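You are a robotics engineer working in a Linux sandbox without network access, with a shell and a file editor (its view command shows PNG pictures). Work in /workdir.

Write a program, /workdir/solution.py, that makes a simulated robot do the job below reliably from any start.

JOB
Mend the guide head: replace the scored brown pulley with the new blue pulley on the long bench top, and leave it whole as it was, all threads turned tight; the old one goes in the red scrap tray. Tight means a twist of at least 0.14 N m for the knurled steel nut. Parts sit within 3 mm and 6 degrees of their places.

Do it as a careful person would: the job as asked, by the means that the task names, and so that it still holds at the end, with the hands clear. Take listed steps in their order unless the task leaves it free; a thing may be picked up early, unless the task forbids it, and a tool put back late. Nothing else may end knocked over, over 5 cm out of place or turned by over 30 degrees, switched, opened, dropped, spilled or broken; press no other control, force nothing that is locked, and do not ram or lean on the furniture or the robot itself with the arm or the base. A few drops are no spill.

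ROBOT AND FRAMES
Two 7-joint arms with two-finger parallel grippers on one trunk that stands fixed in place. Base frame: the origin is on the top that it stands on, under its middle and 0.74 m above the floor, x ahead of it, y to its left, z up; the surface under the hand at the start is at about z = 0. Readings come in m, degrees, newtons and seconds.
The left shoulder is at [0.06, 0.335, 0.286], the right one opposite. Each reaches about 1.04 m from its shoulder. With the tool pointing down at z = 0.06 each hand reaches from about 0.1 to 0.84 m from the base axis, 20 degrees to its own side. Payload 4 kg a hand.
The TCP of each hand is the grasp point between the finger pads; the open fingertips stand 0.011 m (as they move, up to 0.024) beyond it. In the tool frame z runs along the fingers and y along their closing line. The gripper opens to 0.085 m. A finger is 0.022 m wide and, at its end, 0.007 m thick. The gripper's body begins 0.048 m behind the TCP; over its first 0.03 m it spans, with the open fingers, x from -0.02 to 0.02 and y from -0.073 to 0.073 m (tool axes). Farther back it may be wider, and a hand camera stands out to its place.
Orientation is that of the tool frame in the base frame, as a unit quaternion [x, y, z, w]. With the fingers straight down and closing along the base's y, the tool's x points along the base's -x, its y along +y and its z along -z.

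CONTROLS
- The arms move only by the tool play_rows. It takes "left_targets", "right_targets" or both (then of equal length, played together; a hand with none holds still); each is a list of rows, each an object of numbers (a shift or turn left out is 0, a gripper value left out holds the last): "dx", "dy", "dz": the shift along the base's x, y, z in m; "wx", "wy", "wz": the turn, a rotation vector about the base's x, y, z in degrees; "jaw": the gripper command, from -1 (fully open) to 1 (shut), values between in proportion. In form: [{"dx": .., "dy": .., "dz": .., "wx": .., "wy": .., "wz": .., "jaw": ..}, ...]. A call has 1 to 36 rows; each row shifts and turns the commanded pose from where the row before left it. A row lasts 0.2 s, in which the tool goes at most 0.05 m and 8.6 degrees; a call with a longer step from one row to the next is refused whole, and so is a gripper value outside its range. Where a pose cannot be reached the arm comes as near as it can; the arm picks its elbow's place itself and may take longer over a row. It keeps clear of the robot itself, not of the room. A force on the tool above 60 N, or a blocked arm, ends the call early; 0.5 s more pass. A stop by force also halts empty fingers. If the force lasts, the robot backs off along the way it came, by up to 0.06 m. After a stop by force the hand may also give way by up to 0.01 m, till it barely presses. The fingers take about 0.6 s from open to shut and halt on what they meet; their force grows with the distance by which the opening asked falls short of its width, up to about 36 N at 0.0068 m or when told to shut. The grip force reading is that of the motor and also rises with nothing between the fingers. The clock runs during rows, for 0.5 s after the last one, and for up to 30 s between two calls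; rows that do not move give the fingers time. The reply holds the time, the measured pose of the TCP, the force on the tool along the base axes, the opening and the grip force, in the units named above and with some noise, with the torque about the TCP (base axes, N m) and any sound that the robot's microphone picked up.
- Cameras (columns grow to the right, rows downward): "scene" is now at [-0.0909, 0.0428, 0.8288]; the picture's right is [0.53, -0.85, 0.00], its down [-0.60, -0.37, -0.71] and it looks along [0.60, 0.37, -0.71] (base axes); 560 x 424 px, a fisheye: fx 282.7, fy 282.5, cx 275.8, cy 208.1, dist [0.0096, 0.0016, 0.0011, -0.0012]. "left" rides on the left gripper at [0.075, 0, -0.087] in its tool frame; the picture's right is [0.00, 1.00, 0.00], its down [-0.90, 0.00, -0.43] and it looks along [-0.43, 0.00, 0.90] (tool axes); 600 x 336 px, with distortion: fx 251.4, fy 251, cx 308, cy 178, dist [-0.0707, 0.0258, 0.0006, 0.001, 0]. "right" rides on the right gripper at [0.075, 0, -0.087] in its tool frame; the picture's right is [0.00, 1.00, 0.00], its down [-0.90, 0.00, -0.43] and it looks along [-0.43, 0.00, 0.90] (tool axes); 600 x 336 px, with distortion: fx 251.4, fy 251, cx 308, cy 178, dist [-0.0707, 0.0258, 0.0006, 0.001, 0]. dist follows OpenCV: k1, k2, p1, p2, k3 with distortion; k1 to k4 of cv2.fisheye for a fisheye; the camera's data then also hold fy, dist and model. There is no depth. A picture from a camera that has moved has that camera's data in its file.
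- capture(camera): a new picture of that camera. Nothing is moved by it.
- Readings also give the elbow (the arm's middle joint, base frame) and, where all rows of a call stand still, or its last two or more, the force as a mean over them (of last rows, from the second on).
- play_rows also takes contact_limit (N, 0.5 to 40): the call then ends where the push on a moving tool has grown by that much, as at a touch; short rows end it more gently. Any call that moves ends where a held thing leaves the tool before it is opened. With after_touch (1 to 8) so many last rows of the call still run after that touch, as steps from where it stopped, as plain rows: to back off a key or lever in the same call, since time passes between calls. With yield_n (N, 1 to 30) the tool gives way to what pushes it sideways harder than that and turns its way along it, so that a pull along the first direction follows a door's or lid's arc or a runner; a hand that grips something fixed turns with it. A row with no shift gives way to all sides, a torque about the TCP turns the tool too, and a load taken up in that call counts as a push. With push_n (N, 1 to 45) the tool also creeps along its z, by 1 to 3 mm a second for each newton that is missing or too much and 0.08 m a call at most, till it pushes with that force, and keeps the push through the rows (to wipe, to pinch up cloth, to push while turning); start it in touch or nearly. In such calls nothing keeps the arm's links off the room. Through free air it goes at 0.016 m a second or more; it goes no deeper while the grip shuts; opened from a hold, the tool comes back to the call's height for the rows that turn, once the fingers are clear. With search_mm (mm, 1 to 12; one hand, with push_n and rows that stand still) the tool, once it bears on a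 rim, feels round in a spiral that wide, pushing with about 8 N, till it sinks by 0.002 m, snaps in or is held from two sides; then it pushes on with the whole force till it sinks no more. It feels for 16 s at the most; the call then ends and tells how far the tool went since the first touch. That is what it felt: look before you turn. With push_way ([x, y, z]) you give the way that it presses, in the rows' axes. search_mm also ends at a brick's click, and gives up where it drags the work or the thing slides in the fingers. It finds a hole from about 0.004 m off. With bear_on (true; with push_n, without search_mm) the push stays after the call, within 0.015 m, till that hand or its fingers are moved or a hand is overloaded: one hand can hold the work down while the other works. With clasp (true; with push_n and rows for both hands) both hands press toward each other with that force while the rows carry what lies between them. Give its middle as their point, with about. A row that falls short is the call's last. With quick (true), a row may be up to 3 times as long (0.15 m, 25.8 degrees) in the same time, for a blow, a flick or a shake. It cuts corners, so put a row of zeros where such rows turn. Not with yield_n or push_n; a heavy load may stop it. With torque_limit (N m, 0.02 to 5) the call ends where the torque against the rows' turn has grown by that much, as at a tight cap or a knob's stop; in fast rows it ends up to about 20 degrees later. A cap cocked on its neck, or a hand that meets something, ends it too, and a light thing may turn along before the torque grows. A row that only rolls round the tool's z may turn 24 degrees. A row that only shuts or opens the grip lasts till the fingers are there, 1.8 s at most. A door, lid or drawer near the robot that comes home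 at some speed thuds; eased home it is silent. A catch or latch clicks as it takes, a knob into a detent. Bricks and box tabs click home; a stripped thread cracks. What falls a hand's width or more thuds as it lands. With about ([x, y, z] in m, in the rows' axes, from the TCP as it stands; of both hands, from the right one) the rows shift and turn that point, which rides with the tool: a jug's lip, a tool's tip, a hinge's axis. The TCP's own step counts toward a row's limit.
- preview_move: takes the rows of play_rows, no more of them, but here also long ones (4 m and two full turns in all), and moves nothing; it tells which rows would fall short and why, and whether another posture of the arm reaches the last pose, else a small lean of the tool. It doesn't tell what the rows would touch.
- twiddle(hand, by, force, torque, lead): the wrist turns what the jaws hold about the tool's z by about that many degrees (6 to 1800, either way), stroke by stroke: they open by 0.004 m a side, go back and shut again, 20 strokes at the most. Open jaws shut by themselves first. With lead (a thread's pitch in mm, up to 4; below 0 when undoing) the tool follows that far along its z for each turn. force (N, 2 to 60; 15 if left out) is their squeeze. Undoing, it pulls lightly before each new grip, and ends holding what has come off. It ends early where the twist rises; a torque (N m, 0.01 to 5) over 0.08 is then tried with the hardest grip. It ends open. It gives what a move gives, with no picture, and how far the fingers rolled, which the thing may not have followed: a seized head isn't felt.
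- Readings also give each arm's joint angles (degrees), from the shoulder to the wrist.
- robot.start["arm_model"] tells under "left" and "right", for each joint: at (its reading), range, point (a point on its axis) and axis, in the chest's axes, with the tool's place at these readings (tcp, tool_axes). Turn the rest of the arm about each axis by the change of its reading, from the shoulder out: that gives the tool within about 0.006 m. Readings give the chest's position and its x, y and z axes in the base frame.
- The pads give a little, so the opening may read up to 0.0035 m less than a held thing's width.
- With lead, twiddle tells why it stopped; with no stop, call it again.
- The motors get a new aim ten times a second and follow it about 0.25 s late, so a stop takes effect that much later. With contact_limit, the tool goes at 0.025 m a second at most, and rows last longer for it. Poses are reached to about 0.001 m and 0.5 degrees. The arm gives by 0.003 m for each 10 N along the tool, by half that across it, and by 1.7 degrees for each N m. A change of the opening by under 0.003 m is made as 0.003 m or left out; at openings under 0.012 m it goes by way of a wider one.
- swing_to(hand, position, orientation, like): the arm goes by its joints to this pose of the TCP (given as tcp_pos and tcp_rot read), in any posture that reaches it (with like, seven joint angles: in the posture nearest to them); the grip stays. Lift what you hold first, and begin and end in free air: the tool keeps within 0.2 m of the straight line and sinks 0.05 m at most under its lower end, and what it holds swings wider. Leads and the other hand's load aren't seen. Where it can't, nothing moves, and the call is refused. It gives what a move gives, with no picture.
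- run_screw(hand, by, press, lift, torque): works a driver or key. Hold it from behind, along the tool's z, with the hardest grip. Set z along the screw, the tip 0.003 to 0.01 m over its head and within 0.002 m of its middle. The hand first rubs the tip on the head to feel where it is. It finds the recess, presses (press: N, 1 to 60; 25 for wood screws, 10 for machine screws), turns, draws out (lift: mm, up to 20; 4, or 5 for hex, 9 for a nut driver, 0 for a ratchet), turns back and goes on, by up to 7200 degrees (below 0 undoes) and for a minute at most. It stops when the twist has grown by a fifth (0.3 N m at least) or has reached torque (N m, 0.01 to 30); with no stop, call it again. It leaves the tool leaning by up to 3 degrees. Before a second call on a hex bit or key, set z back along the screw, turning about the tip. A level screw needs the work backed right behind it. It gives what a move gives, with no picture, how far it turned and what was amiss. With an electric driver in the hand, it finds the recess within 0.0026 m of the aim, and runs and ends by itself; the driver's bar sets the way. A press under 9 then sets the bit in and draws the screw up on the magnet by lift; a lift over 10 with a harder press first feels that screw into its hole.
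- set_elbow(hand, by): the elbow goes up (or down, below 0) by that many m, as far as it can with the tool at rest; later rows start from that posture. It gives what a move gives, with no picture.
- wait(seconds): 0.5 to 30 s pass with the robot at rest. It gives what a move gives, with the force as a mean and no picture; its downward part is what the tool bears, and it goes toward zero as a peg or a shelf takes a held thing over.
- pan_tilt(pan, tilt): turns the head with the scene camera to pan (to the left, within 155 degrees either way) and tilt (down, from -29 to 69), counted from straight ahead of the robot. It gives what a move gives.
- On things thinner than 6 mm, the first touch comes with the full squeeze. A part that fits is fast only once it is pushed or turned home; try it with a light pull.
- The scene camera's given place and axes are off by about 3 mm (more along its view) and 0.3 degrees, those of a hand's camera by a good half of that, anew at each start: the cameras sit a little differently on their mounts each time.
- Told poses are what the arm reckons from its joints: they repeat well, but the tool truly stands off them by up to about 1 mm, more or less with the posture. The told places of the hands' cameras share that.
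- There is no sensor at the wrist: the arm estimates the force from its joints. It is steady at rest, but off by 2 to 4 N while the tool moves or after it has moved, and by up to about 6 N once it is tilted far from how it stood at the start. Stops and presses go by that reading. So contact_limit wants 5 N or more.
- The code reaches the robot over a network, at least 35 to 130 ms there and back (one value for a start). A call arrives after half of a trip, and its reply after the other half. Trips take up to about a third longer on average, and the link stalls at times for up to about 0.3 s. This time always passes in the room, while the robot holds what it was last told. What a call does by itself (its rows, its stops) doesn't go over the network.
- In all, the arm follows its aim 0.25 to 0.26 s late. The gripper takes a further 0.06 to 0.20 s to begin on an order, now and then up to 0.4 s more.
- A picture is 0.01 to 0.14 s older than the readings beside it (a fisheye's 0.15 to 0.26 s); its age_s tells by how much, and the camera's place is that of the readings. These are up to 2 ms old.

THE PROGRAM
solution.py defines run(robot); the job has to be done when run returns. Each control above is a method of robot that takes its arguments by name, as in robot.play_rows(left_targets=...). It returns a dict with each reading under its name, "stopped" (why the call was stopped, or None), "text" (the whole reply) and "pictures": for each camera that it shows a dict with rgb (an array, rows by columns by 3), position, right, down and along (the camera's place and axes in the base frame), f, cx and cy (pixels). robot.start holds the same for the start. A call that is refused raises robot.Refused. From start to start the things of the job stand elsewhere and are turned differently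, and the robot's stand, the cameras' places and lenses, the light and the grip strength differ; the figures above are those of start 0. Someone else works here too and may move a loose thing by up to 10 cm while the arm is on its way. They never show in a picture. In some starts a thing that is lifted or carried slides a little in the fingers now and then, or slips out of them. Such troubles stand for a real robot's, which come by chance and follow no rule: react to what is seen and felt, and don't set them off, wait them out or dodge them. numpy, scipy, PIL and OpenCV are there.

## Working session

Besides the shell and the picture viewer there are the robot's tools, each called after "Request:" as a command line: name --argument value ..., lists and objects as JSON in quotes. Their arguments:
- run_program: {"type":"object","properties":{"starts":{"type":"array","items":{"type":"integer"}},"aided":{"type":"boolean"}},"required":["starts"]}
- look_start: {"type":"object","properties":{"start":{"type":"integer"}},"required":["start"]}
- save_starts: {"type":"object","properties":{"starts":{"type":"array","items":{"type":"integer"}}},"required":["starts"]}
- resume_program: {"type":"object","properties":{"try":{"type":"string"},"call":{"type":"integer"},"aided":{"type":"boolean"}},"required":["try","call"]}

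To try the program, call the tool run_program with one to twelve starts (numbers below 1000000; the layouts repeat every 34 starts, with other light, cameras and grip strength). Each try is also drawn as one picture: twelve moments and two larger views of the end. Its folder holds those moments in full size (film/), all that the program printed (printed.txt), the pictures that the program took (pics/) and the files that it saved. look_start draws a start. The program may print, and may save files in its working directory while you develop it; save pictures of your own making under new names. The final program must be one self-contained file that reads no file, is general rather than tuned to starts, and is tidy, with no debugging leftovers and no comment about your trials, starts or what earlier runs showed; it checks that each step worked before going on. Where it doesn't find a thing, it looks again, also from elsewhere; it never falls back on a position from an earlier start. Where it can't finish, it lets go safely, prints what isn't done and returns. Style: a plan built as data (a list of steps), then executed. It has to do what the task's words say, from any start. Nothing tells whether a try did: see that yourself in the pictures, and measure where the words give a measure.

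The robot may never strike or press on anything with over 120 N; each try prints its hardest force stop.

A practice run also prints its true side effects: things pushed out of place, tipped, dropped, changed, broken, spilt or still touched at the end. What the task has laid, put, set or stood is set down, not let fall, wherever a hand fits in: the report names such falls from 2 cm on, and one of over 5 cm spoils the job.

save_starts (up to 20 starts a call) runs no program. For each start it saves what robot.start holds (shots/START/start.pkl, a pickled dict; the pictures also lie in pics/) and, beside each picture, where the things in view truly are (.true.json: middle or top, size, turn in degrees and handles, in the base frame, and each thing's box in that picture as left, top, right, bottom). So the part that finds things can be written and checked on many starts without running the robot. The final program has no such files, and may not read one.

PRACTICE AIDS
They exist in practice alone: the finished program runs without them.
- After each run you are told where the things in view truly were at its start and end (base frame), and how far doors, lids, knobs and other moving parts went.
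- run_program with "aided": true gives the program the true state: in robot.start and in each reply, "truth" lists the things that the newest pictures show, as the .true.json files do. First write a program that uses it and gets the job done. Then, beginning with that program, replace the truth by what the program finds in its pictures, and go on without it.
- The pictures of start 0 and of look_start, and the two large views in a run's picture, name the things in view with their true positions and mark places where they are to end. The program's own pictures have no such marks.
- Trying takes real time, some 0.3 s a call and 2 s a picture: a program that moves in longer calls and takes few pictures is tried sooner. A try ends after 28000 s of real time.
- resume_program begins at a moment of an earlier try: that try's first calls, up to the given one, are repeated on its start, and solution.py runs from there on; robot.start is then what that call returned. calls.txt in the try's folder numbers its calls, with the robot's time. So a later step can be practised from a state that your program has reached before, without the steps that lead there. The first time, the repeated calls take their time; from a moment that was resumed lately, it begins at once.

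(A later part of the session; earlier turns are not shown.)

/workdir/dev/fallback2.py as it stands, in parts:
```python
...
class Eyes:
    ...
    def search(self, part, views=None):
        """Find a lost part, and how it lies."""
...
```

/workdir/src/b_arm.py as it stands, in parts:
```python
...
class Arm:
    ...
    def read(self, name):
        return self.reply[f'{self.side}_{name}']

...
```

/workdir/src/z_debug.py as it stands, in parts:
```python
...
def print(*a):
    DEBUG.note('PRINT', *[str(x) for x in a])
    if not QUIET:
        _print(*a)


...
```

```bash
cd /workdir; cat src/a_base.py src/b_arm.py; cat dev/tidy4.py | head -150
```

```text
"""Mend the guide head: swap its scored pulley for the new one and build it up again.

The left arm does the work and measures with its own camera; the right arm only stands
clear. Lengths are in metres and angles in degrees, in the robot's base frame.
"""
import re
from contextlib import suppress
from dataclasses import dataclass, field, replace
from functools import cached_property, lru_cache
from heapq import heapify, heappop, heappush
from itertools import chain, islice, product, takewhile

import cv2
import numpy as np
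from scipy.optimize import least_squares
from scipy.spatial.transform import Rotation

UP = np.array([0.0, 0.0, 1.0])
RANDOM = np.random.default_rng(0)


class Trouble(Exception):
    """A step did not come out as it should."""


# ------------------------------------------------------------------------------ geometry

def about_z(angle):
    c, s = np.cos(np.radians(angle)), np.sin(np.radians(angle))
    return np.array([[c, -s, 0.0], [s, c, 0.0], [0.0, 0.0, 1.0]])


def about_y(angle):
    c, s = np.cos(np.radians(angle)), np.sin(np.radians(angle))
    return np.array([[c, 0.0, s], [0.0, 1.0, 0.0], [-s, 0.0, c]])


def wrap(angle, period=360.0):
    return (angle + period / 2) % period - period / 2


def bearing(vector):
    return float(np.degrees(np.arctan2(vector[1], vector[0])))


def level(point, z=0.0):
    return np.array([point[0], point[1], z])


def apart(a, b):
    """The distance between two points as seen from above."""
    return float(np.hypot(a[0] - b[0], a[1] - b[1]))


def unit(vectors):
    return vectors / (np.linalg.norm(vectors, axis=-1, keepdims=True) + 1e-12)


def best_first(options, surcharge):
    """Yield the items of (cost, item) pairs, the cheapest first.

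    An item's surcharge is only reckoned when its turn comes; None rules it out.
    """
    queue = [(cost, index, False, item) for index, (cost, item) in enumerate(options)]
    heapify(queue)
    while queue:
        cost, index, charged, item = heappop(queue)
        if charged:
            yield item
        elif (extra := surcharge(item)) is not None:
            heappush(queue, (cost + extra, index, True, item))


@dataclass(frozen=True, eq=False)
class Solid:
    """A prism with rounded corners; `foot` is the middle of its underside."""
    foot: np.ndarray
    length: float
    width: float
    height: float
    axes: np.ndarray = field(default_factory=lambda: np.eye(3))
    corner: float = 0.0
    slope: float = 0.0      # how far its long sides lean in, per unit of height

    def distance(self, points):
        q = (points - self.foot) @ self.axes
        x = np.abs(q[..., 0]) - self.length / 2 + self.corner
        y = np.abs(q[..., 1]) - self.width / 2 + self.corner + self.slope * q[..., 2]
        y = y / np.hypot(1.0, self.slope)
        side = np.hypot(np.maximum(x, 0), np.maximum(y, 0)) + np.minimum(np.maximum(x, y), 0)
        side = side - self.corner
        cover = np.abs(q[..., 2] - self.height / 2) - self.height / 2
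        return (np.hypot(np.maximum(side, 0), np.maximum(cover, 0))
                + np.minimum(np.maximum(side, cover), 0))

    def outline(self, spacing):
        """Points round its underside, and the outward normals there."""
        a, b = self.length / 2 - self.corner, self.width / 2 - self.corner
        points, normals = [], []
        for quarter, (x, y) in enumerate([(a, b), (-a, b), (-a, -b), (a, -b)]):
            turn = about_z(90 * quarter)
            count = int(np.ceil(self.corner * np.pi / 2 / spacing))
            for k in range(count):
                normals.append(turn @ about_z(90 * (k + 0.5) / count)[:, 0])
                points.append([x, y, 0] + self.corner * normals[-1])
            side = 2 * (b if quarter % 2 else a)
            count = int(round(side / spacing))
            for k in range(count):
                normals.append(turn[:, 1])
                points.append([x, y, 0] + turn @ [-side * (k + 0.5) / count, self.corner, 0])
        return self.foot + np.array(points) @ self.axes.T, np.array(normals) @ self.axes.T

    def rims(self, spacing):
        """Points round its underside and round its top."""
        lower = self.outline(spacing)[0]
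        return np.vstack([lower, lower + self.height * self.axes[:, 2]])

    def moved(self, shift, axes):
        return replace(self, foot=shift + axes @ self.foot, axes=axes @ self.axes)


def disc(foot, diameter, height):
    return Solid(np.asarray(foot, float), diameter, diameter, height, corner=diameter / 2)


def distances(solids, points, within=0.05):
    """How far each point is from the nearest solid, told exactly up to `within`."""
    least = np.full(points.shape[:-1], within)
    flat = points.reshape(-1, 3)
    low, high = flat.min(axis=0, initial=9.0), flat.max(axis=0, initial=-9.0)
    for solid in solids:
        reach = np.linalg.norm([solid.length / 2, solid.width / 2, solid.height]) + within
        if np.linalg.norm(solid.foot - np.clip(solid.foot, low, high)) < reach:
            least = np.minimum(least, solid.distance(points))
    return least


# ------------------------------------------------------------------ the head and its parts

@dataclass(frozen=True, eq=False)
class Kind:
    """The shape of a part, about its own middle, and how it is fitted and held."""
    length: float
    width: float
    height: float
    colour: str
    seat: float             # height of its underside when it is fitted
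    toe: float              # how far above its underside the fingertips hold it
    upper: tuple = ()       # circles on its upper face, as (offset along it, diameter)
    lower: tuple = ()       # circles on its lower face
    collar: tuple = ()      # diameter and height of a narrower foot
    bevel: float = 0.0      # how far its rims show below its upper face
    proud: float = 0.0      # how far above its seat it rests when it is merely put on
    knurled: bool = False

    @property
    def reversible(self):
        return self.upper == self.lower and not self.collar

    @property
    def oblong(self):
        return self.length > self.width

    @property
    def tiers(self):
        foot, step = -UP * self.height / 2, self.collar[1] if self.collar else 0.0
        body = Solid(foot + step * UP, self.length, self.width, self.height - step,
                     corner=self.width / 2)
        return [body] + ([disc(foot, *self.collar)] if self.collar else [])

    @cached_property
    def skin(self):
        """Points on its rims and along the middle of its faces."""
        spine = product(np.arange(-11, 12) * 0.006 if self.oblong else [0], [0],
                        (-self.height / 2, self.height / 2))
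        return np.vstack([tier.rims(0.004) for tier in self.tiers] + list(spine))

    @cached_property
    def core(self):
        """Points well inside it."""
        body = self.tiers[0]
        inner = replace(body, foot=body.foot + body.height / 2 * UP, corner=0.35 * self.width,
                        length=self.length - 0.3 * self.width, width=0.7 * self.width)
        return inner.outline(min(self.length / 4, 0.015))[0]

    def extent(self, axes, direction):
        """How far it reaches from its middle in a direction."""
        return (self.skin @ (direction @ axes)).max()


AXLE_GAP = 0.066
AXLE_TOP = {-1: 0.084, 0: 0.0775, 1: 0.084}
HUB = ((0.0, 0.022), (0.0, 0.0105))
HOLES = tuple((axle * AXLE_GAP, 0.0095) for axle in AXLE_TOP)
PULLEY = Kind(0.050, 0.050, 0.018, 'blue', 0.030, 0.003, HUB, HUB, bevel=0.0008)
SCORED = replace(PULLEY, colour='brown')
SPACER = Kind(0.018, 0.018, 0.012, 'yellow', 0.048, 0.0015, ((0.0, 0.0115),), ((0.0, 0.0115),))
BRIDGE = Kind(0.164, 0.024, 0.009, 'black', 0.060, 0.0015, HOLES, HOLES)
NUT = Kind(0.0245, 0.0245, 0.018, 'steel', 0.069, 0.005, ((0.0, 0.0074),), ((0.0, 0.0074),),
           (0.015, 0.0055), proud=0.0085, knurled=True)
CAP = Kind(0.0185, 0.0185, 0.015, 'yellow', 0.069, 0.003, (), ((0.0, 0.009),),
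           bevel=0.002, proud=0.002)
BENCH_TOP = Solid(np.array([0.0, 0.0, -0.1]), 4.0, 4.0, 0.1)
PITCH = 0.00125
THREAD_TURNS = 6.0
TRAY_SIZE = (0.13, 0.10, 0.035)
TRAY_FLOOR = 0.004
LEAFLET_SIZE = (0.42, 0.31, 0.268)     # a wedge on its leaning face
LEAFLET_SLOPE = 0.577
WORK_DEPTH = 0.34       # from the head to the back of the bench, where the hand keeps out


def standing(solids):
    """The solids without the bench top."""
    return [solid for solid in solids if solid is not BENCH_TOP]


@dataclass(eq=False)
class Part:
    name: str
    kind: Kind
    axle: int                   # -1 near, 0 middle, 1 far
    state: str = 'fitted'       # or 'loose', 'held', 'lost', 'scrapped'
    centre: np.ndarray = None
    axes: np.ndarray = field(default_factory=lambda: np.eye(3))

    @property
    def solids(self):
        return [tier.moved(self.centre, self.axes) for tier in self.kind.tiers]

    @property
    def tilt(self):
        return float(np.degrees(np.arccos(np.clip(self.axes[2, 2], -1, 1))))

    def gap_to(self, solids):
        points = self.centre + np.vstack([self.kind.skin, self.kind.core]) @ self.axes.T
        return distances(solids, points).min()


class Bench:
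    """What is known about the things on the bench."""

    def __init__(self):
        self.centre, self.axes = None, None     # of the head; its x runs to the far end
        self.tray = None
        self.leaflet = None
        self.parts = {part.name: part for part in [
            Part('near pulley', PULLEY, -1), Part('far pulley', PULLEY, 1),
            Part('old pulley', SCORED, 0), Part('new pulley', PULLEY, 0, 'lost'),
            Part('near spacer', SPACER, -1), Part('far spacer', SPACER, 1),
            Part('spacer', SPACER, 0), Part('bridge', BRIDGE, 0),
            Part('near nut', NUT, -1), Part('far nut', NUT, 1), Part('cap', CAP, 0)]}

    @property
    def yaw(self):
        return bearing(self.axes[:, 0])

    def on_head(self, along, across=0.0, z=0.0):
        return self.centre + self.axes @ [along, across, z]

    def seat_of(self, part):
        """Where the middle of a part belongs."""
        return self.on_head(part.axle * AXLE_GAP, z=part.kind.seat + part.kind.height / 2)

    def rest_of(self, part):
        """Where its middle comes to rest when it is merely put on."""
        return self.seat_of(part) + part.kind.proud * UP

    def seated(self, part):
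        """A part as it would be when fitted."""
        return replace(part, centre=self.seat_of(part), axes=self.axes)

    def put_head(self, centre, yaw):
        self.centre, self.axes = centre, about_z(yaw)
        for part in self.those('fitted'):
            part.centre, part.axes = self.seat_of(part), self.axes

    def those(self, *states):
        return [part for part in self.parts.values() if part.state in states]

    def frame(self):
        """The fixed parts of the head: plate, bar, clamps and axles."""
        solids = [Solid(self.centre, 0.27, 0.08, 0.008, self.axes),
                  Solid(self.centre, 0.206, 0.056, 0.024, self.axes)]
        solids += [Solid(self.on_head(end), 0.03, 0.02, 0.028, self.axes)
                   for end in (-0.113, 0.113)]
        return solids + [disc(self.on_head(axle * AXLE_GAP), 0.008, top)
                         for axle, top in AXLE_TOP.items()]

    def tray_walls(self):
        length, width, height = TRAY_SIZE
        walls = [wall for side in (-0.5, 0.5) for wall in (
            Solid(np.array([side * length, 0, 0]), 0.005, width, height),
            Solid(np.array([0, side * width, 0]), length, 0.005, height))]
        walls.append(Solid(np.zeros(3), length, width, TRAY_FLOOR))
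        return [wall.moved(self.tray.foot, self.tray.axes) for wall in walls]

    def surroundings(self):
        """What stands about the head, loose parts aside."""
        solids = [BENCH_TOP, COLUMN, TRUNK, RIGHT_HAND] + (self.tray_walls() if self.tray else [])
        if self.leaflet:
            side = np.sign((self.leaflet.foot - self.centre) @ self.axes[:, 1])
            beyond = Solid(self.on_head(0, side * (WORK_DEPTH + 0.5)), 4.0, 1.0, 2.0, self.axes)
            solids += [self.leaflet, beyond]
        return solids

    def fixed(self, but=None):
        if self.centre is None:
            return self.surroundings()
        parts = self.solids_of(self.those('fitted', 'scrapped'), but)
        return self.surroundings() + self.frame() + parts

    def everything(self, but=None):
        return self.fixed(but) + self.solids_of(self.those('loose'), but)

    @staticmethod
    def solids_of(parts, but=None):
        return [solid for part in parts if but is None or part.name != but.name
                for solid in part.solids]


# ------------------------------------------------------------------------------- the arm

SHOULDER = np.array([0.06, 0.335, 0.286])
COLUMN = disc([0.06, 0.332, 0.0], 0.094, 0.36)
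TRUNK = disc([0.0, 0.0, 0.0], 0.11, 0.8)
RIGHT_HAND = disc([0.25, -0.15, 0.39], 0.22, 0.6)        # where it stands clear
UPPER_ARM, FOREARM, TOOL_LENGTH = 0.4207, 0.3144, 0.3095
FULL_OPENING = 0.085
GIVE = 0.0003           # how far the arm yields along the tool for each newton
LENS = np.array([0.075, 0.0, -0.087])       # the hand camera's place in the tool frame
GAZE = np.array([-0.428, 0.0, 0.904])
SHIFTS, TURNS = ('dx', 'dy', 'dz'), ('wx', 'wy', 'wz')


@dataclass(frozen=True, eq=False)
class Pose:
    """A pose of the tool: pointing down, leant about its closing line, turned by yaw.

    Yaw is not wrapped, so it also tells how far the wrist is wound.
    """
    at: np.ndarray
    yaw: float
    lean: float = 0.0

    @cached_property
    def axes(self):
        c, s = np.cos(np.radians(self.lean)), np.sin(np.radians(self.lean))
        return about_z(self.yaw) @ np.array([[-c, 0, -s], [0, 1, 0], [s, 0, -c]])

    def shifted(self, by):
        return replace(self, at=self.at + by)

    def raised(self, by):
        return self.shifted(by * UP)

    def turned(self, by, pivot):
        return Pose(pivot + about_z(by) @ (self.at - pivot), self.yaw + by, self.lean)

    @property
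    def hanging(self):
        """The upright pose under the same wrist."""
        return Pose(level(self.wrist, self.at[2]), self.yaw)

    @property
    def winding(self):
        """About what the last joint reads in this pose."""
        return bearing(self.wrist - SHOULDER) - 180 - self.yaw

    @cached_property
    def wrist(self):
        return self.at - TOOL_LENGTH * self.axes[:, 2]

    @property
    def elbow(self):
        """The highest place that the elbow can have in this pose."""
        span = np.linalg.norm(self.wrist - SHOULDER)
        way = (self.wrist - SHOULDER) / span
        along = (UPPER_ARM ** 2 - FOREARM ** 2 + span ** 2) / (2 * span)
        above = np.sqrt(max(UPPER_ARM ** 2 - along ** 2, 0))
        return SHOULDER + along * way + above * unit(UP - way[2] * way)

    @property
    def strain(self):
        """What it costs that the forearm comes near the trunk."""
        return 30 * max(0.25 - np.hypot(*self.elbow[:2]), 0.25 - np.hypot(*self.wrist[:2]), 0)

    def in_reach(self, winding=150, spare=0.0):
        """Whether the arm gets here with its elbow up and its wrist far from flipping over."""
        span = self.wrist - SHOULDER
        if not (0.254 + spare < np.linalg.norm(span) < 0.71 - spare and np.hypot(*span[:2]) > 0.12
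                and np.hypot(*self.wrist[:2]) > 0.125 + spare):
            return False
        x, y, z = unit(self.wrist - self.elbow) @ self.axes      # the forearm, as the tool sees it
        twist = wrap(bearing([x, -y]) - self.winding)
        return z > -0.4 and abs(twist) < 75 and abs(self.winding + twist) < winding


def fingertip(opening):
    """How far the fingertips stand beyond the TCP."""
    return float(np.interp(opening, [0.025, 0.05, 0.065, 0.085], [0.024, 0.021, 0.0175, 0.011]))


@lru_cache(maxsize=None)
def hand_points(opening):
    """Points on the skin of the gripper and its cameras, in the tool frame."""
    tip, inner = fingertip(opening), opening / 2
    outer = max(inner + 0.033, 0.06)
    boxes = [((-0.011, 0.011), (inner, inner + 0.007), (tip, tip)),
             ((-0.011, 0.011), (inner, inner + 0.013), (tip - 0.036, tip - 0.012)),
             ((-0.02, 0.02), (inner + 0.01, inner + 0.033), (tip - 0.036, tip - 0.036)),
             ((-0.02, 0.02), (outer, outer), (-0.085, -0.035)),
             ((-0.02, 0.02), (0.0, outer), (-0.048, -0.048)),
             ((0.04, 0.1), (0.0, 0.022), (-0.078, -0.078)),
             ((0.1, 0.1), (0.0, 0.022), (-0.12, -0.09)),
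             ((0.09, 0.09), (0.0, 0.046), (-0.175, -0.135))]
    half = [point for box in boxes for point in product(
        *(np.linspace(low, high, int(np.ceil((high - low) / 0.0125)) + 1) for low, high in box))]
    half += [(0.048 * np.cos(a), 0.048 * np.sin(a), -back)
             for a in np.radians(range(0, 181, 30)) for back in np.arange(0.078, 0.32, 0.03)]
    return np.vstack([half, np.array(half) * [1, -1, 1]])


def between(start, goal, bulge=0.0):
    """Poses a row apart from start to goal, with the wrist on an arc round the shoulder."""
    a, b = start.wrist - SHOULDER, goal.wrist - SHOULDER

    def on_arc(t):
        pose = Pose((1 - t) * start.at + t * goal.at, (1 - t) * start.yaw + t * goal.yaw,
                    (1 - t) * start.lean + t * goal.lean)
        radius = (1 - t) * np.hypot(*a[:2]) + t * np.hypot(*b[:2]) + bulge * np.sin(np.pi * t)
        wrist = SHOULDER + radius * about_z(bearing(a) + t * wrap(bearing(b) - bearing(a)))[:, 0]
        return pose.shifted(level(wrist - pose.wrist))

    steps = np.linalg.norm(np.diff([on_arc(t).at for t in np.linspace(0, 1, 9)], axis=0), axis=1)
    count = int(np.ceil(max(1, 8 * steps.max() / 0.03,
                            np.hypot(goal.yaw - start.yaw, goal.lean - start.lean) / 8)))
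    return [on_arc(t) for t in np.arange(1, count + 1) / count]


def line(start, goal, step):
    count = int(np.ceil(max(1, np.linalg.norm(goal.at - start.at) / step,
                            np.hypot(goal.yaw - start.yaw, goal.lean - start.lean) / 8)))
    return [Pose((1 - t) * start.at + t * goal.at, (1 - t) * start.yaw + t * goal.yaw,
                 (1 - t) * start.lean + t * goal.lean) for t in np.arange(1, count + 1) / count]


def roundabout_ways(start, goal, clear):
    """Ways through poses drawn at random, grown from both ends till they meet."""
    def numbers(pose):
        return np.array([*pose.at, pose.yaw / 500, pose.lean / 500])

    def grow(tree, aim):
        way = min(tree, key=lambda way: np.linalg.norm(numbers(way[-1]) - numbers(aim)))
        steps = line(way[-1], aim, 0.016)
        taken = list(takewhile(clear, steps))
        tree.append(way + taken + taken[-1:])
        return len(taken) == len(steps)

    ends = [numbers(pose) for pose in (start, goal, start.hanging, goal.hanging)]
    low = np.min(ends, axis=0) - [0.1, 0.1, 0, 0.1, 0]
    high = np.max(ends, axis=0) + [0.1, 0.1, 0.15, 0.1, 0]
    outward, inward = trees = [[start]], [[goal]]
    for *at, yaw, lean in RANDOM.uniform(low, high, (400, 5)):
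        trees = trees[::-1]
        grow(trees[0], Pose(np.array(at), 500 * yaw, 500 * lean))
        if grow(trees[1], trees[0][-1][-1]):
            yield outward[-1] + inward[-1][::-1]


class Arm:
    """Turns lists of poses into rows and keeps track of the commanded pose."""

    def __init__(self, robot, side):
        self.robot, self.side, self.reply = robot, side, robot.start
        self.snaps = 0
        self.home = Pose(self.at, Pose(self.at, 0.0).winding - self.read('joint angles')[6])
        self.pose = self.home
        self.resume()

    def read(self, name):
        return self.reply[f'{self.side}_{name}']

    @property
    def at(self):
        return np.array(self.read('tcp_pos'))

    @property
    def opening(self):
        return self.read('width')

    @property
    def axes(self):
        return Rotation.from_quat(self.read('tcp_rot')).as_matrix()

    def resume(self):
        """Go on from the measured pose."""
        self.aim, self.aim_axes = self.at, self.axes
        yaw = self.pose.yaw + wrap(bearing(self.axes[:, 1]) - 90 - self.pose.yaw)
        self.pose = Pose(self.at, yaw, np.degrees(np.arcsin(self.axes[2, 0])))

    def rows_for(self, poses):
        rows, aim, axes = [], self.aim, self.aim_axes
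        for pose in poses:
            shift = np.round(pose.at - aim, 4)
            turn = np.round(Rotation.from_matrix(pose.axes @ axes.T).as_rotvec(degrees=True), 1)
            aim, axes = aim + shift, Rotation.from_rotvec(turn, degrees=True).as_matrix() @ axes
            rows.append(dict(zip(SHIFTS + TURNS, map(float, [*shift, *turn]))))
        return rows, aim, axes

    def can_follow(self, poses):
        rows = self.rows_for(poses[::-int(np.ceil(len(poses) / 36))][::-1])[0]
        try:
            reply = self.robot.preview_move(**{f'{self.side}_targets': rows})
        except self.robot.Refused:
            return False
        return 'fall short' not in reply['text']

    def play(self, poses, opening=None, **options):
        """Set the jaws, then play one row for each pose; returns why it stopped early."""
        for first in range(0, max(len(poses), 1), 32):
            batch = poses[first:first + 32]
            rows, aim, axes = self.rows_for(batch)
            if rows and np.linalg.norm([rows[0][turn] for turn in TURNS]) > 8.5:
                rows[:1] = [{name: value / 4 for name, value in rows[0].items()}] * 4
            if opening is not None and first == 0:
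                rows.insert(0, {'jaw': 1 - 2 * min(opening, FULL_OPENING) / FULL_OPENING})
            self.reply = self.robot.play_rows(**{f'{self.side}_targets': rows}, **options)
            self.snaps += bool(re.search(r'heard:.*(snap|click)', self.reply['text']))
            passed = [self.pose] + batch
            self.aim, self.aim_axes, self.pose = aim, axes, passed[-1]
            if self.reply['stopped'] or 'push_n' in options:
                self.pose = min(passed, key=lambda pose: np.linalg.norm(pose.axes - self.axes))
                self.resume()
                self.aim = self.aim - GIVE * self.read('force')[2] * UP * ('push_n' in options)
                return self.reply['stopped']
        return None

    def settle(self):
        """In free air, take half of a small error into the reckoned aim, and all of a large one."""
        error = Rotation.from_matrix(self.axes @ self.aim_axes.T).as_rotvec()
        off = np.linalg.norm(self.at - self.aim)
        if off > 0.008:
            return self.resume()
        share = 0.5 if off < 0.002 and np.linalg.norm(error) < 0.02 else 1
        self.aim = self.aim + share * (self.at - self.aim)
        self.aim_axes = Rotation.from_rotvec(share * error).as_matrix() @ self.aim_axes

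    @property
    def sag(self):
        return self.pose.elbow[2] - self.read('elbow')[2]

    @property
    def tangled(self):
        """Whether the shoulder or the wrist has flipped over."""
        joints = self.read('joint angles')
        swung = joints[0] + bearing(self.pose.wrist - SHOULDER)
        return self.sag > 0.2 or abs(swung) > 130 or abs(joints[4]) > 130 or joints[5] < 0

    def raise_elbow(self):
        if self.sag > 0.08:
            rise = round(min(self.sag - 0.01, 0.4), 3)
            self.reply = self.robot.set_elbow(hand=self.side, by=rise)
            self.settle()

    def swing_home(self):
        """Go back to the first posture, unless the robot finds no way there from here."""
        start, side = self.robot.start, self.side
        with suppress(self.robot.Refused):
            self.reply = self.robot.swing_to(hand=side, position=start[f'{side}_tcp_pos'],
                                             orientation=start[f'{side}_tcp_rot'],
                                             like=start[f'{side}_joint angles'])
            self.pose = self.home
        self.resume()

    def move(self, goal, step=0.03, **options):
        return self.play(line(self.pose, goal, step), **options)

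    def set_jaws(self, opening):
        self.play([], opening)
        return self.opening
exec(open('/workdir/dev/sub.py').read())
F='f_job.py'
sub(F, """TIGHT = 0.3             # N m, twice what is asked
TIGHT_ENOUGH = 0.2      # N m, for a grip that slides on the knurl short of that
""", """STIFF = 0.3             # N m, the rise of torque that ends a long stroke
TIGHT = 0.14 + 0.04     # N m, what is asked and a margin for the measurement
""")
sub(F, '''        """Run a nut down its thread till two strokes in a row are stopped by its torque."""
''', '''        """Run a nut down its thread till it is measured as tight twice in a row."""
''')
sub(F, """        turns, stops = 0.0, 0
        while stops < 2 and turns < THREAD_TURNS + 3:
            held = top.raised(PITCH * max(THREAD_TURNS - turns, 0))
            if turns:
                back = top.yaw - arm.pose.yaw
                arm.play(turning(held.turned(-back, axis), back, axis, 0), NUT.width + 0.011)
                if arm.set_jaws(0.0) < 0.005:
                    break
            way = turning(held.raised(-0.001), -sweep, axis, PITCH)
            stopped = arm.play(line(way[0], way[0].turned(-30, axis), 1) if stops else way,
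                               torque_limit=TIGHT if turns < THREAD_TURNS + 1.5 else TIGHT_ENOUGH)
            turns += max(top.yaw - arm.pose.yaw, 1) / 360
            stops = stops + 1 if stopped else 0
        if stops < 2:
            nut.state = 'lost'
            raise Trouble(f'the {nut.name} did not catch its thread')
        if turns < THREAD_TURNS - 1:
""", """        turns, maybe_tight, proofs = 0.0, False, 0
        while proofs < 2 and turns < THREAD_TURNS + 4:
            held = top.raised(PITCH * max(THREAD_TURNS - turns, 0))
            if turns:
                back = top.yaw - arm.pose.yaw
                arm.play(turning(held.turned(-back, axis), back, axis, 0), OFF_THE_NUT)
                if arm.set_jaws(0.0) < 0.005:
                    break
            way = turning(held.raised(-0.001), -sweep, axis, PITCH)
            if maybe_tight:
                maybe_tight = self.twist(way[0], axis) > TIGHT
                proofs = proofs + 1 if maybe_tight else 0
            else:
                stopped = arm.play(way, torque_limit=STIFF)
                maybe_tight = stopped or turns + sweep / 360 > THREAD_TURNS
            turns += max(top.yaw - arm.pose.yaw, 1) / 360
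        if proofs < 2:
            nut.state = 'lost'
            raise Trouble(f'the {nut.name} did not catch its thread')
        if turns < THREAD_TURNS - 0.5:
""")
sub(F, """                arm.play(turning(held.turned(sweep, axis), -sweep, axis, 0), NUT.width + 0.011)
""", """                arm.play(turning(held.turned(sweep, axis), -sweep, axis, 0), OFF_THE_NUT)
""")
sub(F, """ATTEMPTS = 6
""", """OFF_THE_NUT = NUT.width + 0.011     # the opening for the way back between two strokes
ATTEMPTS = 6
""")
sub(F, """    def recover(self):
""", '''    def twist(self, start, axis):
        """Turn the gripped nut on a little, open the fingers, and tell what twist it bore.

        The arm's torque reading shifts as it moves, so only the drop on letting go counts.
        """
        self.arm.play(line(start, start.turned(-24, axis), 0.01))
        loaded = self.arm.read('torque')[2]
        self.arm.set_jaws(OFF_THE_NUT)
        return loaded - self.arm.read('torque')[2]

    def recover(self):
''')
sub('z_debug.py', "_trace(Job, 'stroke_for', 'J')\n", "_trace(Job, 'stroke_for', 'J')\n_trace(Job, 'twist', 'J')\n")
```

```bash
cd /workdir; grep -l twiddle runs/*/solution.py dev/*.py 2>/dev/null | head -20; grep -ih "crack" runs/*/log.txt runs/*/printed.txt runs/*/calls.txt 2>/dev/null | head; grep -h twiddle runs/*/calls.txt | head -20; cat dev/x_nuttest.py; cat dev/t_stops.py
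```

```text
runs/004_start0/solution.py
runs/005_start0/solution.py
runs/006_start0/solution.py
runs/007_start0/solution.py
runs/008_start0/solution.py
runs/009_start0/solution.py
runs/010_start0/solution.py
runs/011_start0/solution.py
runs/012_start10/solution.py
runs/012_start12/solution.py
runs/012_start15/solution.py
runs/012_start18/solution.py
runs/012_start21/solution.py
runs/012_start27/solution.py
runs/012_start33/solution.py
runs/012_start4/solution.py
runs/012_start5/solution.py
runs/012_start7/solution.py
runs/012_start8/solution.py
runs/012_start9/solution.py
37 85.8 s twiddle
39 156.9 s twiddle
41 229.9 s twiddle
37 85.8 s twiddle
39 156.9 s twiddle
41 229.9 s twiddle
45 260.9 s twiddle
37 85.8 s twiddle
39 156.9 s twiddle
41 229.9 s twiddle
45 260.9 s twiddle
37 85.8 s twiddle
39 156.9 s twiddle
41 229.9 s twiddle
45 260.9 s twiddle
37 85.8 s twiddle
39 156.9 s twiddle
41 229.9 s twiddle
45 260.9 s twiddle
37 85.8 s twiddle


def turning(start, by, axis, lead, step=23):
    count = int(np.ceil(abs(by) / step))
    return [start.turned(angle, axis).raised(lead * angle / 360) for angle in np.linspace(0, by, count + 1)]


def run(robot):
    arm = Arm(robot, 'left')
    axis = np.array([0.3793, 0.3932, 0.0])
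    def nut():
        T = robot.capture(camera='left')['truth']
        T = T['things'] if isinstance(T, dict) else T
        t = min((t for t in T if 'nut' in t['name']), key=lambda t: apart(t['centre'], axis))
        return t['yaw'], t['centre'][2], t['tilt']
    tz = lambda: arm.read('torque')[2]
    y0 = arm.pose.yaw + wrap(-70 - arm.pose.yaw)
    print(arm.pose.yaw, nut())
    z = 0.0997
    for k, by in enumerate([24, 24, 140, 140, 48] + [24] * 9 + [140, 24, 24]):
        top = Pose(level(axis, max(z, 0.098)), y0)
        arm.play(line(arm.pose, top, 0.01), NUT.width + 0.011)
        arm.set_jaws(0.0)
        t0 = tz()
        way = turning(top.raised(-0.001), -by, axis, PITCH, 8 if by < 100 else 23)
        arm.play(way)
        t1, h = tz(), re.findall('heard.*', arm.reply['text'])
        arm.play([arm.pose] * 3)
        t2 = tz()
        arm.set_jaws(NUT.width + 0.011)
        t3 = tz()
        arm.play([arm.pose] * 3)
        print(by, 'Tz', t0, t1, t2, '| open', t3, tz(), 'diff', round(t1 - t3, 2), nut(), h)
        z -= PITCH * by / 360
import re,glob,collections
rows=[]
for d in sorted(glob.glob('runs/0[23]*_start*/log.txt')):
    if d.split('/')[1][:3] in ('028','021','022','024','025','026'): continue
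    top=None
    for l in open(d):
        if l.startswith('STEP') or 'TROUBLE' in l or 'PRINT' in l:
            if top is not None and stops: rows.append((d.split('/')[1],stops))
            top=None
        m=re.search(r'H lower_to \(\[.*?, 0\.10\d*\] y(-?\d+)',l)
        if m and top is None: top=int(m.group(1)); turns=0; stops=[]
        m=re.search(r'\] y(-?[\d.]+) l.*torque_limit\': ([\d.]+)',l)
        if m and top is not None:
            a=(top-float(m.group(1))+20)%360-20; turns+=a/360
            if 'stopped in row' in l: stops.append((round(turns,2),round(a)))
print(len(rows))
first=collections.Counter()
for n,s in rows:
    early=[x for x in s if x[0]<5.7]
    if early or len(s)!=2: print(n,s)
    else: first[round(s[0][0],1)]+=1
print(sorted(first.items()))
```

```bash
cd /workdir; python3 - <<'E'
import re,glob,numpy as np
for f in sorted(glob.glob('runs/036_start*/log.txt')):
    L=open(f).read().split('\n')
    tw={}
    for i,l in enumerate(L):
        m=re.search(r'J twist \(\[([\d.]+), ([\d.]+), ([\d.]+)\].*-> ([-\d.]+)',l)
        if m: tw.setdefault((m[1],m[2]),[]).append(float(m[4]))
    gf=[float(m[1]) for l in L if (m:=re.search(r' w 0.02[45]\d* ([\d.]+) j',l))]
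    # stops on tight nut
    print(f, 'grip',np.median(gf))
    for k,v in tw.items(): print('   ',k,len(v),'mean %.2f sd %.2f'%(np.mean(v),np.std(v)), 'max',max(v))
    first=next((i for i,l in enumerate(L) if 'J twist' in l),None)
    s=[(re.search(r' y([-\d.]+) ',l)[1], 'stopped' in l) for l in L[first:] if 'torque_limit' in l]
    print('   ',' '.join(f"{y}{'*' if st else ''}" for y,st in s))
E
```

```text
runs/036_start182/log.txt grip 44.8
    ('0.2865', '0.3003') 2 mean 0.33 sd 0.05 max 0.38
    ('0.3798', '0.3937') 2 mean 0.49 sd 0.06 max 0.55
    -200.0 -199.9 -200.1 -200.1 -200.1 -199.9 -200.0 -200.0 -200.0 -200.1 -199.8 -200.2 -199.9 -200.1 -200.0 -196.7*
runs/036_start183/log.txt grip 42.8
    ('0.2862', '0.2992') 52 mean 0.11 sd 0.08 max 0.29
    -72.0* -72.2* -72.0* -76.5* -103.2* -72.3* -71.2* -72.3* -72.3* -71.9* -72.4* -71.8* -72.6* -71.2* -71.9* -72.9* -72.3* -72.0* -102.3* -72.8* -71.6* -72.3* -72.8* -74.3* -134.4* -72.2* -72.0* -71.4* -71.8* -72.2* -71.4* -72.8* -79.1* -71.0* -71.0* -72.3* -71.4* -71.9* -72.2*
runs/036_start184/log.txt grip 41.8
    ('0.2862', '0.3002') 2 mean 0.23 sd 0.04 max 0.27
    ('0.3794', '0.3937') 2 mean 0.28 sd 0.00 max 0.28
    -200.4 -200.4 -200.1 -200.5 -200.3 -200.3 -200.5 -200.3 -200.2 -200.2 -200.4 -200.2 -200.3 -200.4 -200.0 -121.0*
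runs/036_start185/log.txt grip 39.8
    ('0.2861', '0.3705') 5 mean 0.13 sd 0.09 max 0.24
    ('0.3793', '0.464') 50 mean 0.11 sd 0.07 max 0.24
    -200.4 -200.3 -200.0 -200.2 -200.3 -200.1 -200.3 -200.5 -200.1 -199.9 -199.9 -200.0 -200.6 -200.3 -158.1* -68.7* -69.6* -200.1 -200.3 -200.2 -200.0 -200.0 -200.2 -200.1 -200.2 -200.1 -200.0 -200.0 -199.9 -200.0 -200.0 -200.3 -129.0* -64.3* -65.1* -65.4* -64.8* -98.1* -68.1* -64.5* -65.3* -64.6* -65.7* -64.7* -63.5* -63.8* -63.6* -64.7* -70.0* -64.6* -65.6* -64.9* -63.3* -65.0* -65.0* -64.0* -68.7* -64.6* -66.1* -65.3* -63.3* -64.3* -64.3* -65.4* -63.8* -64.4* -65.3* -63.3* -63.9* -64.5* -63.8* -66.5* -65.5* -65.9* -63.8* -63.9*
runs/036_start186/log.txt grip 40.7
    ('0.2854', '0.2996') 34 mean 0.10 sd 0.03 max 0.22
    -74.5* -73.5* -141.9* -73.5* -74.6* -75.6* -209.8 -73.3* -73.1* -73.5* -74.5* -73.5* -73.7* -210.0 -74.4* -74.5* -73.3* -73.9* -73.9* -209.7 -74.2* -74.7* -72.8* -73.7* -75.0* -73.7* -73.4* -74.4* -73.7* -74.5* -73.6* -73.6* -210.1
runs/036_start187/log.txt grip 37.8
    ('0.2854', '0.3708') 4 mean 0.19 sd 0.11 max 0.3
    ('0.3787', '0.4642') 2 mean 0.30 sd 0.06 max 0.36
    -199.9 -199.6 -200.0 -199.8 -200.1 -200.0 -199.7 -199.9 -199.8 -199.6 -199.3 -78.6* -199.6 -199.6 -199.9 -199.7 -199.6 -199.6 -200.0 -199.6 -199.5 -199.8 -199.7 -199.7 -199.8 -199.8 -199.6 -135.8*
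runs/036_start188/log.txt grip 38.8
    ('0.2528', '0.3374') 4 mean 0.13 sd 0.10 max 0.21
    ('0.3441', '0.4286') 53 mean 0.07 sd 0.08 max 0.25
    -229.9 -230.1 -229.9 -229.9 -230.0 -230.0 -230.3 -230.1 -230.2 -230.1 -230.1 -229.9 -230.2 -229.7 -230.1 -230.1 -229.9 -230.1 -230.1 -197.8* -136.8* -200.1 -200.3 -200.0 -200.0 -200.6 -200.1 -200.3 -200.1 -200.4 -200.4 -200.2 -200.1 -200.5 -200.0 -200.1 -112.0* -62.4* -62.3* -61.8* -62.3* -62.1* -61.8* -61.7* -62.4* -63.2* -61.2* -61.6* -62.8* -90.2* -61.8* -61.8* -62.1* -63.8* -63.2* -62.0* -62.3* -62.3* -62.3* -63.8* -69.0* -62.1* -64.5* -63.3* -65.3* -62.3* -97.4* -63.3* -70.4* -62.9* -61.8* -62.0* -62.0* -62.0* -62.4* -62.7* -62.1* -62.5* -62.1* -63.2*
runs/036_start189/log.txt grip 36.8
    ('0.2865', '0.2998') 54 mean 0.13 sd 0.06 max 0.24
    -72.5* -200.2 -200.3 -199.9 -122.9* -199.7 -199.9 -200.0 -199.9 -199.8 -199.7 -199.8 -78.4* -200.0 -126.4* -64.4* -65.0* -64.7* -64.3* -65.1* -64.3* -64.1* -64.3* -64.7* -65.3* -65.3* -63.9* -64.5* -63.7* -64.3* -64.6* -64.6* -67.6* -65.2* -67.6* -64.7* -64.8* -65.0* -63.5* -68.4* -65.3* -65.3* -65.6* -64.1* -66.5* -65.0* -64.0* -63.9* -64.0* -64.3* -64.2* -66.0* -64.7* -63.6* -65.3* -63.9* -66.1* -65.9* -66.2* -65.8*
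```

```bash
cd /workdir; grep -n twiddle runs/012_start4/solution.py; grep -rhi -E "twist|roll" runs/00[4-9]_*/printed.txt runs/01[012]_*/printed.txt runs/01[012]_*/log.txt 2>/dev/null | cut -c1-330 | sed -E 's/[0-9]+\.[0-9]+ s//' | sort | uniq -c | sort -rn | head -30; cat runs/035_start175/printed.txt | cut -c1-200
```

```text
43:        s.upd(s.r.twiddle(hand=s.h,**k)); s.sync(); s.say('tw'); return s.last
      1 tw t 85.8 p [0.3788, 0.3933, 0.0987] e [-89.6  -0.2  -0.3] F [-0.2, -0.2, 0.7] T [0.11, -0.1, 0.01] w 0.0371 0.2 j7 -63.2 None ['fingers rolled: -360.0', 'strokes: 4']
      1 tw t 260.9 p [0.3789, 0.3925, 0.1106] err [0. 0. 0.] e [44.8  0.   0.1] F [-0.4, 0.0, -1.2] T [-0.06, 0.06, -0.09] w 0.0244 35.3 j7 -163.1 ['fingers rolled: -360.0', 'strokes: 3', 'stopped: it has come off its thread and is still held']
      1 tw t 229.9 p [0.3789, 0.3936, 0.1045] e [40.1 -0.4 -0.2] F [0.1, 0.2, -0.5] T [0.01, -0.04, -0.08] w 0.0371 0.1 j7 -161.0 None ['fingers rolled: -850.0', 'strokes: 6']
      1 tw t 156.9 p [0.3785, 0.3935, 0.1015] e [-89.8  -0.3  -0.8] F [-0.3, 1.2, -0.6] T [-0.18, -0.01, 0.03] w 0.0365 0.0 j7 -58.5 None ['fingers rolled: -720.0', 'strokes: 6']
-76.76501957778353 (51.0, 0.08, 0)
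24 Tz 0.15 0.17 0.17 | open 0.09 0.08 diff 0.08 (26.0, 0.08, 0) []
24 Tz 0.25 -0.06 -0.05 | open -0.1 -0.12 diff 0.04 (2.0, 0.08, 0) []
140 Tz 0.07 0.07 0.05 | open 0.05 0.04 diff 0.02 (-138.0, 0.079, 0) []
140 Tz 0.05 0.08 0.1 | open 0.08 0.08 diff 0.0 (82.0, 0.079, 0) []
48 Tz 0.1 0.1 0.1 | open 0.19 0.2 diff -0.09 (34.0, 0.079, 0) []
24 Tz 0.05 0.05 0.05 | open 0.04 0.04 diff 0.01 (10.0, 0.079, 0) []
24 Tz 0.0 0.1 0.13 | open 0.13 0.12 diff -0.03 (-15.0, 0.079, 0) []
24 Tz -0.06 0.29 0.24 | open 0.02 0.02 diff 0.27 (-35.0, 0.078, 0) []
24 Tz 0.09 0.37 0.34 | open 0.13 0.14 diff 0.24 (-35.0, 0.078, 0) []
24 Tz -0.18 0.42 0.4 | open 0.14 0.13 diff 0.28 (-35.0, 0.078, 0) []
24 Tz 0.14 0.35 0.33 | open 0.06 0.07 diff 0.29 (-35.0, 0.078, 0) []
24 Tz 0.14 0.44 0.41 | open 0.15 0.15 diff 0.29 (-35.0, 0.078, 0) []
24 Tz 0.1 0.35 0.3 | open 0.06 0.06 diff 0.29 (-35.0, 0.078, 0) []
24 Tz 0.09 0.43 0.42 | open 0.13 0.13 diff 0.3 (-35.0, 0.078, 0) []
140 Tz 0.06 0.32 0.28 | open -0.04 -0.03 diff 0.36 (-35.0, 0.078, 0) []
24 Tz 0.15 0.37 0.32 | open 0.1 0.09 diff 0.27 (-35.0, 0.078, 0) []
24 Tz -0.06 0.34 0.29 | open -0.01 -0.01 diff 0.35 (-35.0, 0.078, 0) []
```

```bash
cd /workdir; grep -n "torque_limit" runs/036_start188/log.txt | cut -c1-150 | sed -n '28,40p'; sed -n '325,345p' runs/036_start188/calls.txt; L=$(grep -n 'y-112.0' runs/036_start188/log.txt | head -1 | cut -d: -f1); sed -n "$((L-6)),$((L+30))p" runs/036_start188/log.txt | cut -c1-170
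```

```text
413:   351 t816.7 n8 [0.3439, 0.4284, 0.1022] y-200.6 l0.0 F [-4.4, -3.1, 2.7] Tz -0.07 w 0.0247 38.7 j [-66, 38, -68, 128, 51, 48, -15] el 0.6189 sag
416:   354 t823.8 n8 [0.3437, 0.4286, 0.1027] y-200.1 l-0.2 F [-3.5, -0.8, 2.9] Tz 0.01 w 0.0247 39.3 j [-66, 38, -68, 128, 50, 48, -15] el 0.6201 sag
419:   357 t830.8 n8 [0.3436, 0.4284, 0.1016] y-200.3 l-0.2 F [-4.2, -1.9, 3.6] Tz 0.03 w 0.0245 39.2 j [-66, 39, -68, 128, 51, 48, -15] el 0.6179 sag
422:   360 t837.8 n8 [0.3439, 0.4284, 0.1017] y-200.1 l-0.1 F [-3.1, -3.0, 4.0] Tz -0.1 w 0.0247 38.7 j [-66, 39, -68, 128, 51, 48, -16] el 0.618 sag0
425:   363 t844.8 n8 [0.344, 0.4287, 0.1008] y-200.4 l0.0 F [-3.3, -2.6, 3.8] Tz 0.04 w 0.0247 37.7 j [-66, 39, -68, 128, 52, 48, -16] el 0.6169 sag0.
428:   366 t851.4 n8 [0.3438, 0.4287, 0.0999] y-200.4 l-0.1 F [-3.4, -4.0, 2.5] Tz -0.13 w 0.024 38.9 j [-66, 39, -68, 128, 52, 48, -16] el 0.6171 sag
431:   369 t858.1 n8 [0.3437, 0.4284, 0.1002] y-200.2 l0.0 F [-3.9, -4.1, 2.8] Tz -0.11 w 0.0247 39.1 j [-66, 39, -68, 128, 52, 48, -16] el 0.6158 sag
434:   372 t864.6 n8 [0.3438, 0.4284, 0.0997] y-200.1 l0.0 F [-3.0, -3.7, 3.0] Tz -0.18 w 0.0247 39.1 j [-66, 39, -68, 128, 52, 48, -16] el 0.6149 sag
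437:   375 t871.8 n8 [0.3442, 0.4282, 0.0988] y-200.5 l0.0 F [-1.3, -4.2, 2.1] Tz -0.15 w 0.024 38.8 j [-66, 39, -68, 129, 52, 48, -16] el 0.6152 sag0
440:   378 t878.9 n8 [0.3435, 0.4282, 0.0989] y-200.0 l-0.2 F [-4.2, -2.1, 4.5] Tz 0.04 w 0.0247 39.0 j [-66, 39, -68, 128, 52, 48, -16] el 0.6151 sag
443:   381 t885.5 n8 [0.3436, 0.4286, 0.0984] y-200.1 l-0.2 F [-4.3, -2.4, 3.9] Tz -0.05 w 0.0247 38.8 j [-66, 39, -68, 128, 52, 48, -16] el 0.6147 sa
446:   384 t891.2 n8 [0.3439, 0.4285, 0.0977] y-112.0 l0.2 F [-0.2, -0.2, 0.5] Tz -0.26 w 0.024 38.8 j [-25, 20, -7, 130, 5, 30, -54] el 0.6798 sag0.0
454:   391 t899.9 n8 [0.3437, 0.4287, 0.0981] y-62.4 l-0.2 F [-1.2, -0.6, 1.6] Tz -0.32 w 0.0247 38.6 j [5, 22, 32, 131, -22, 32, -74] el 0.675 sag0.0
325 765.9 s play_rows
326 766.0 s capture
327 766.2 s preview_move
328 769.0 s play_rows
329 769.2 s capture
330 770.2 s play_rows
331 772.4 s play_rows
332 773.5 s play_rows
333 775.1 s play_rows
334 775.2 s preview_move
335 778.4 s play_rows
336 780.2 s play_rows
337 785.2 s play_rows
338 786.3 s play_rows
339 788.6 s play_rows
340 791.8 s play_rows
341 792.9 s play_rows
342 795.3 s play_rows
343 798.4 s play_rows
344 799.4 s play_rows
345 802.2 s play_rows
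   378 t878.9 n8 [0.3435, 0.4282, 0.0989] y-200.0 l-0.2 F [-4.2, -2.1, 4.5] Tz 0.04 w 0.0247 39.0 j [-66, 39, -68, 128, 52, 48, -16] el 0.6151 sag0.07  {'torque_limit': 0
   379 t882.0 n9 [0.3442, 0.428, 0.0989] y-59.9 l0.1 F [0.0, 0.2, 0.3] Tz -0.11 w 0.0355 0.0 j [5, 21, 30, 131, -20, 32, -79] el 0.6769 sag0.00   
   380 t883.0 n1 [0.344, 0.4278, 0.0989] y-60.1 l0.1 F [-0.4, -2.5, 0.5] Tz -0.12 w 0.0247 38.9 j [4, 21, 30, 131, -20, 32, -79] el 0.6769 sag0.00   
   381 t885.5 n8 [0.3436, 0.4286, 0.0984] y-200.1 l-0.2 F [-4.3, -2.4, 3.9] Tz -0.05 w 0.0247 38.8 j [-66, 39, -68, 128, 52, 48, -16] el 0.6147 sag0.07  {'torque_limit': 
   382 t888.6 n9 [0.3439, 0.4288, 0.0982] y-59.9 l-0.0 F [0.2, -0.1, 1.2] Tz -0.14 w 0.0355 0.1 j [4, 22, 30, 131, -21, 32, -78] el 0.676 sag0.01   
   383 t889.6 n1 [0.3438, 0.4286, 0.0981] y-60.0 l0.0 F [0.3, -0.4, 1.3] Tz -0.11 w 0.024 38.8 j [4, 22, 30, 131, -20, 32, -78] el 0.676 sag0.01   
   384 t891.2 n8 [0.3439, 0.4285, 0.0977] y-112.0 l0.2 F [-0.2, -0.2, 0.5] Tz -0.26 w 0.024 38.8 j [-25, 20, -7, 130, 5, 30, -54] el 0.6798 sag0.00  {'torque_limit': 0.3}
   385 t893.1 n5 [0.3442, 0.4289, 0.0981] y-59.3 l-0.1 F [-0.1, -0.9, 0.5] Tz -0.06 w 0.0353 0.1 j [7, 22, 34, 131, -23, 32, -76] el 0.674 sag0.01   
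   386 t894.3 n1 [0.3438, 0.4285, 0.0982] y-59.3 l-0.1 F [-1.8, -2.1, 0.9] Tz -0.02 w 0.0247 38.8 j [7, 22, 34, 131, -23, 33, -76] el 0.6751 sag0.01   
   387 t895.4 n3 [0.3438, 0.4286, 0.0977] y-83.4 l-0.1 F [-0.5, -0.8, 2.6] Tz -0.07 w 0.0245 39.1 j [2, 21, 27, 131, -18, 32, -57] el 0.677 sag0.00   
   388 t896.5 n1 [0.3441, 0.4291, 0.0969] y-83.4 l-0.1 F [0.0, -0.2, 0.1] Tz 0.0 w 0.0353 0.1 j [1, 21, 27, 131, -18, 31, -57] el 0.6761 sag0.00   
 J twist ([0.3441, 0.4286, 0.097] y-60 l0) -> -0.07 cpu0.0
   389 t897.9 n4 [0.3443, 0.4287, 0.0985] y-59.3 l-0.2 F [0.3, -0.6, 1.4] Tz -0.06 w 0.0353 0.0 j [7, 22, 34, 131, -23, 32, -76] el 0.675 sag0.01   
   390 t898.8 n1 [0.3438, 0.4284, 0.0985] y-59.4 l-0.2 F [-1.0, -1.5, 1.9] Tz 0.0 w 0.0245 39.0 j [7, 22, 34, 131, -23, 33, -76] el 0.675 sag0.01   
   391 t899.9 n8 [0.3437, 0.4287, 0.0981] y-62.4 l-0.2 F [-1.2, -0.6, 1.6] Tz -0.32 w 0.0247 38.6 j [5, 22, 32, 131, -22, 32, -74] el 0.675 sag0.01  {'torque_limit': 0.3}
   392 t901.5 n3 [0.3441, 0.4283, 0.0979] y-59.7 l0.1 F [-1.1, -0.4, 1.4] Tz -0.09 w 0.0355 0.0 j [6, 22, 33, 131, -22, 32, -77] el 0.6749 sag0.01   
   393 t902.6 n1 [0.3439, 0.4283, 0.098] y-59.7 l0.1 F [-1.2, -0.8, 2.0] Tz -0.06 w 0.0245 39.1 j [6, 22, 33, 131, -22, 32, -77] el 0.6749 sag0.01   
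   394 t903.8 n3 [0.3441, 0.4281, 0.0975] y-83.8 l0.0 F [0.4, -0.5, 0.5] Tz 0.09 w 0.0245 39.3 j [1, 21, 26, 131, -18, 31, -58] el 0.6771 sag0.00   
   395 t904.7 n1 [0.3441, 0.4281, 0.0975] y-83.8 l0.0 F [0.5, 0.1, 0.5] Tz 0.0 w 0.0353 0.0 j [1, 21, 26, 131, -18, 31, -58] el 0.6771 sag0.00   
 J twist ([0.3441, 0.4286, 0.097] y-60 l0) -> 0.09 cpu0.0
   396 t906.2 n4 [0.3444, 0.4287, 0.0978] y-59.5 l0.0 F [0.0, -0.6, 1.0] Tz -0.17 w 0.0353 0.0 j [6, 22, 33, 131, -22, 32, -77] el 0.6752 sag0.01   
   397 t907.4 n1 [0.344, 0.4285, 0.0977] y-59.6 l0.0 F [-0.2, -1.0, 1.4] Tz -0.17 w 0.0245 39.1 j [6, 22, 33, 131, -22, 32, -77] el 0.6752 sag0.01   
   398 t908.4 n8 [0.3439, 0.4286, 0.0973] y-62.3 l-0.1 F [-0.4, 0.5, 0.9] Tz -0.23 w 0.0247 38.8 j [5, 22, 31, 131, -22, 32, -75] el 0.675 sag0.01  {'torque_limit': 0.3} 
   399 t909.8 n3 [0.344, 0.4284, 0.0988] y-59.5 l-0.1 F [-0.8, 0.0, 0.7] Tz -0.04 w 0.0355 0.0 j [6, 22, 32, 131, -22, 32, -77] el 0.6751 sag0.01   
   400 t911.0 n1 [0.3439, 0.4282, 0.0989] y-59.5 l-0.1 F [-1.4, -0.4, 1.1] Tz -0.02 w 0.0247 38.9 j [6, 22, 32, 131, -22, 32, -77] el 0.6751 sag0.01   
   401 t912.1 n3 [0.3439, 0.4281, 0.0985] y-83.5 l0.0 F [-0.6, -1.5, 3.7] Tz 0.0 w 0.0245 39.2 j [1, 21, 26, 131, -17, 32, -58] el 0.678 sag0.00   
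   402 t913.1 n1 [0.3438, 0.4282, 0.0972] y-83.5 l0.0 F [-0.2, -1.0, 0.5] Tz -0.07 w 0.0355 0.2 j [1, 21, 26, 131, -17, 31, -58] el 0.6768 sag0.00   
 J twist ([0.3441, 0.4286, 0.097] y-60 l0) -> 0.07 cpu0.0
   403 t914.5 n4 [0.3435, 0.4286, 0.098] y-59.7 l-0.1 F [0.3, 0.1, 0.8] Tz -0.13 w 0.0353 0.0 j [6, 22, 32, 131, -22, 32, -77] el 0.675 sag0.01   
   404 t915.4 n1 [0.3436, 0.4286, 0.0981] y-59.7 l-0.1 F [0.3, -0.1, 1.2] Tz -0.14 w 0.0245 39.1 j [6, 22, 32, 131, -22, 32, -77] el 0.675 sag0.01   
   405 t916.5 n8 [0.3437, 0.4286, 0.0977] y-61.8 l-0.3 F [1.4, -0.2, 0.7] Tz -0.11 w 0.0247 38.7 j [4, 22, 30, 131, -21, 32, -76] el 0.6759 sag0.01  {'torque_limit': 0.3}
   406 t917.8 n3 [0.3439, 0.4284, 0.0989] y-59.7 l-0.2 F [0.6, -0.6, 0.5] Tz 0.07 w 0.0355 0.1 j [5, 22, 31, 131, -22, 32, -77] el 0.676 sag0.01   
   407 t919.0 n1 [0.3438, 0.4284, 0.0988] y-59.7 l-0.2 F [0.3, -0.8, 0.8] Tz 0.09 w 0.0247 39.1 j [5, 22, 31, 131, -22, 32, -77] el 0.676 sag0.01   
   408 t920.3 n3 [0.3437, 0.4284, 0.0985] y-83.8 l0.2 F [-0.7, -0.4, 3.7] Tz -0.05 w 0.0245 38.4 j [0, 21, 25, 131, -17, 31, -59] el 0.6779 sag0.00   
   409 t921.2 n1 [0.3439, 0.4286, 0.0972] y-84.0 l0.2 F [-0.2, 0.0, 1.0] Tz -0.04 w 0.0353 0.0 j [0, 21, 25, 131, -17, 31, -59] el 0.6779 sag0.00   
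 J twist ([0.3441, 0.4286, 0.097] y-60 l0) -> -0.01 cpu0.0
   410 t922.6 n4 [0.3442, 0.4279, 0.0985] y-59.3 l0.1 F [0.0, -0.3, 0.4] Tz -0.13 w 0.0353 0.0 j [6, 22, 32, 131, -21, 32, -78] el 0.676 sag0.01   
```

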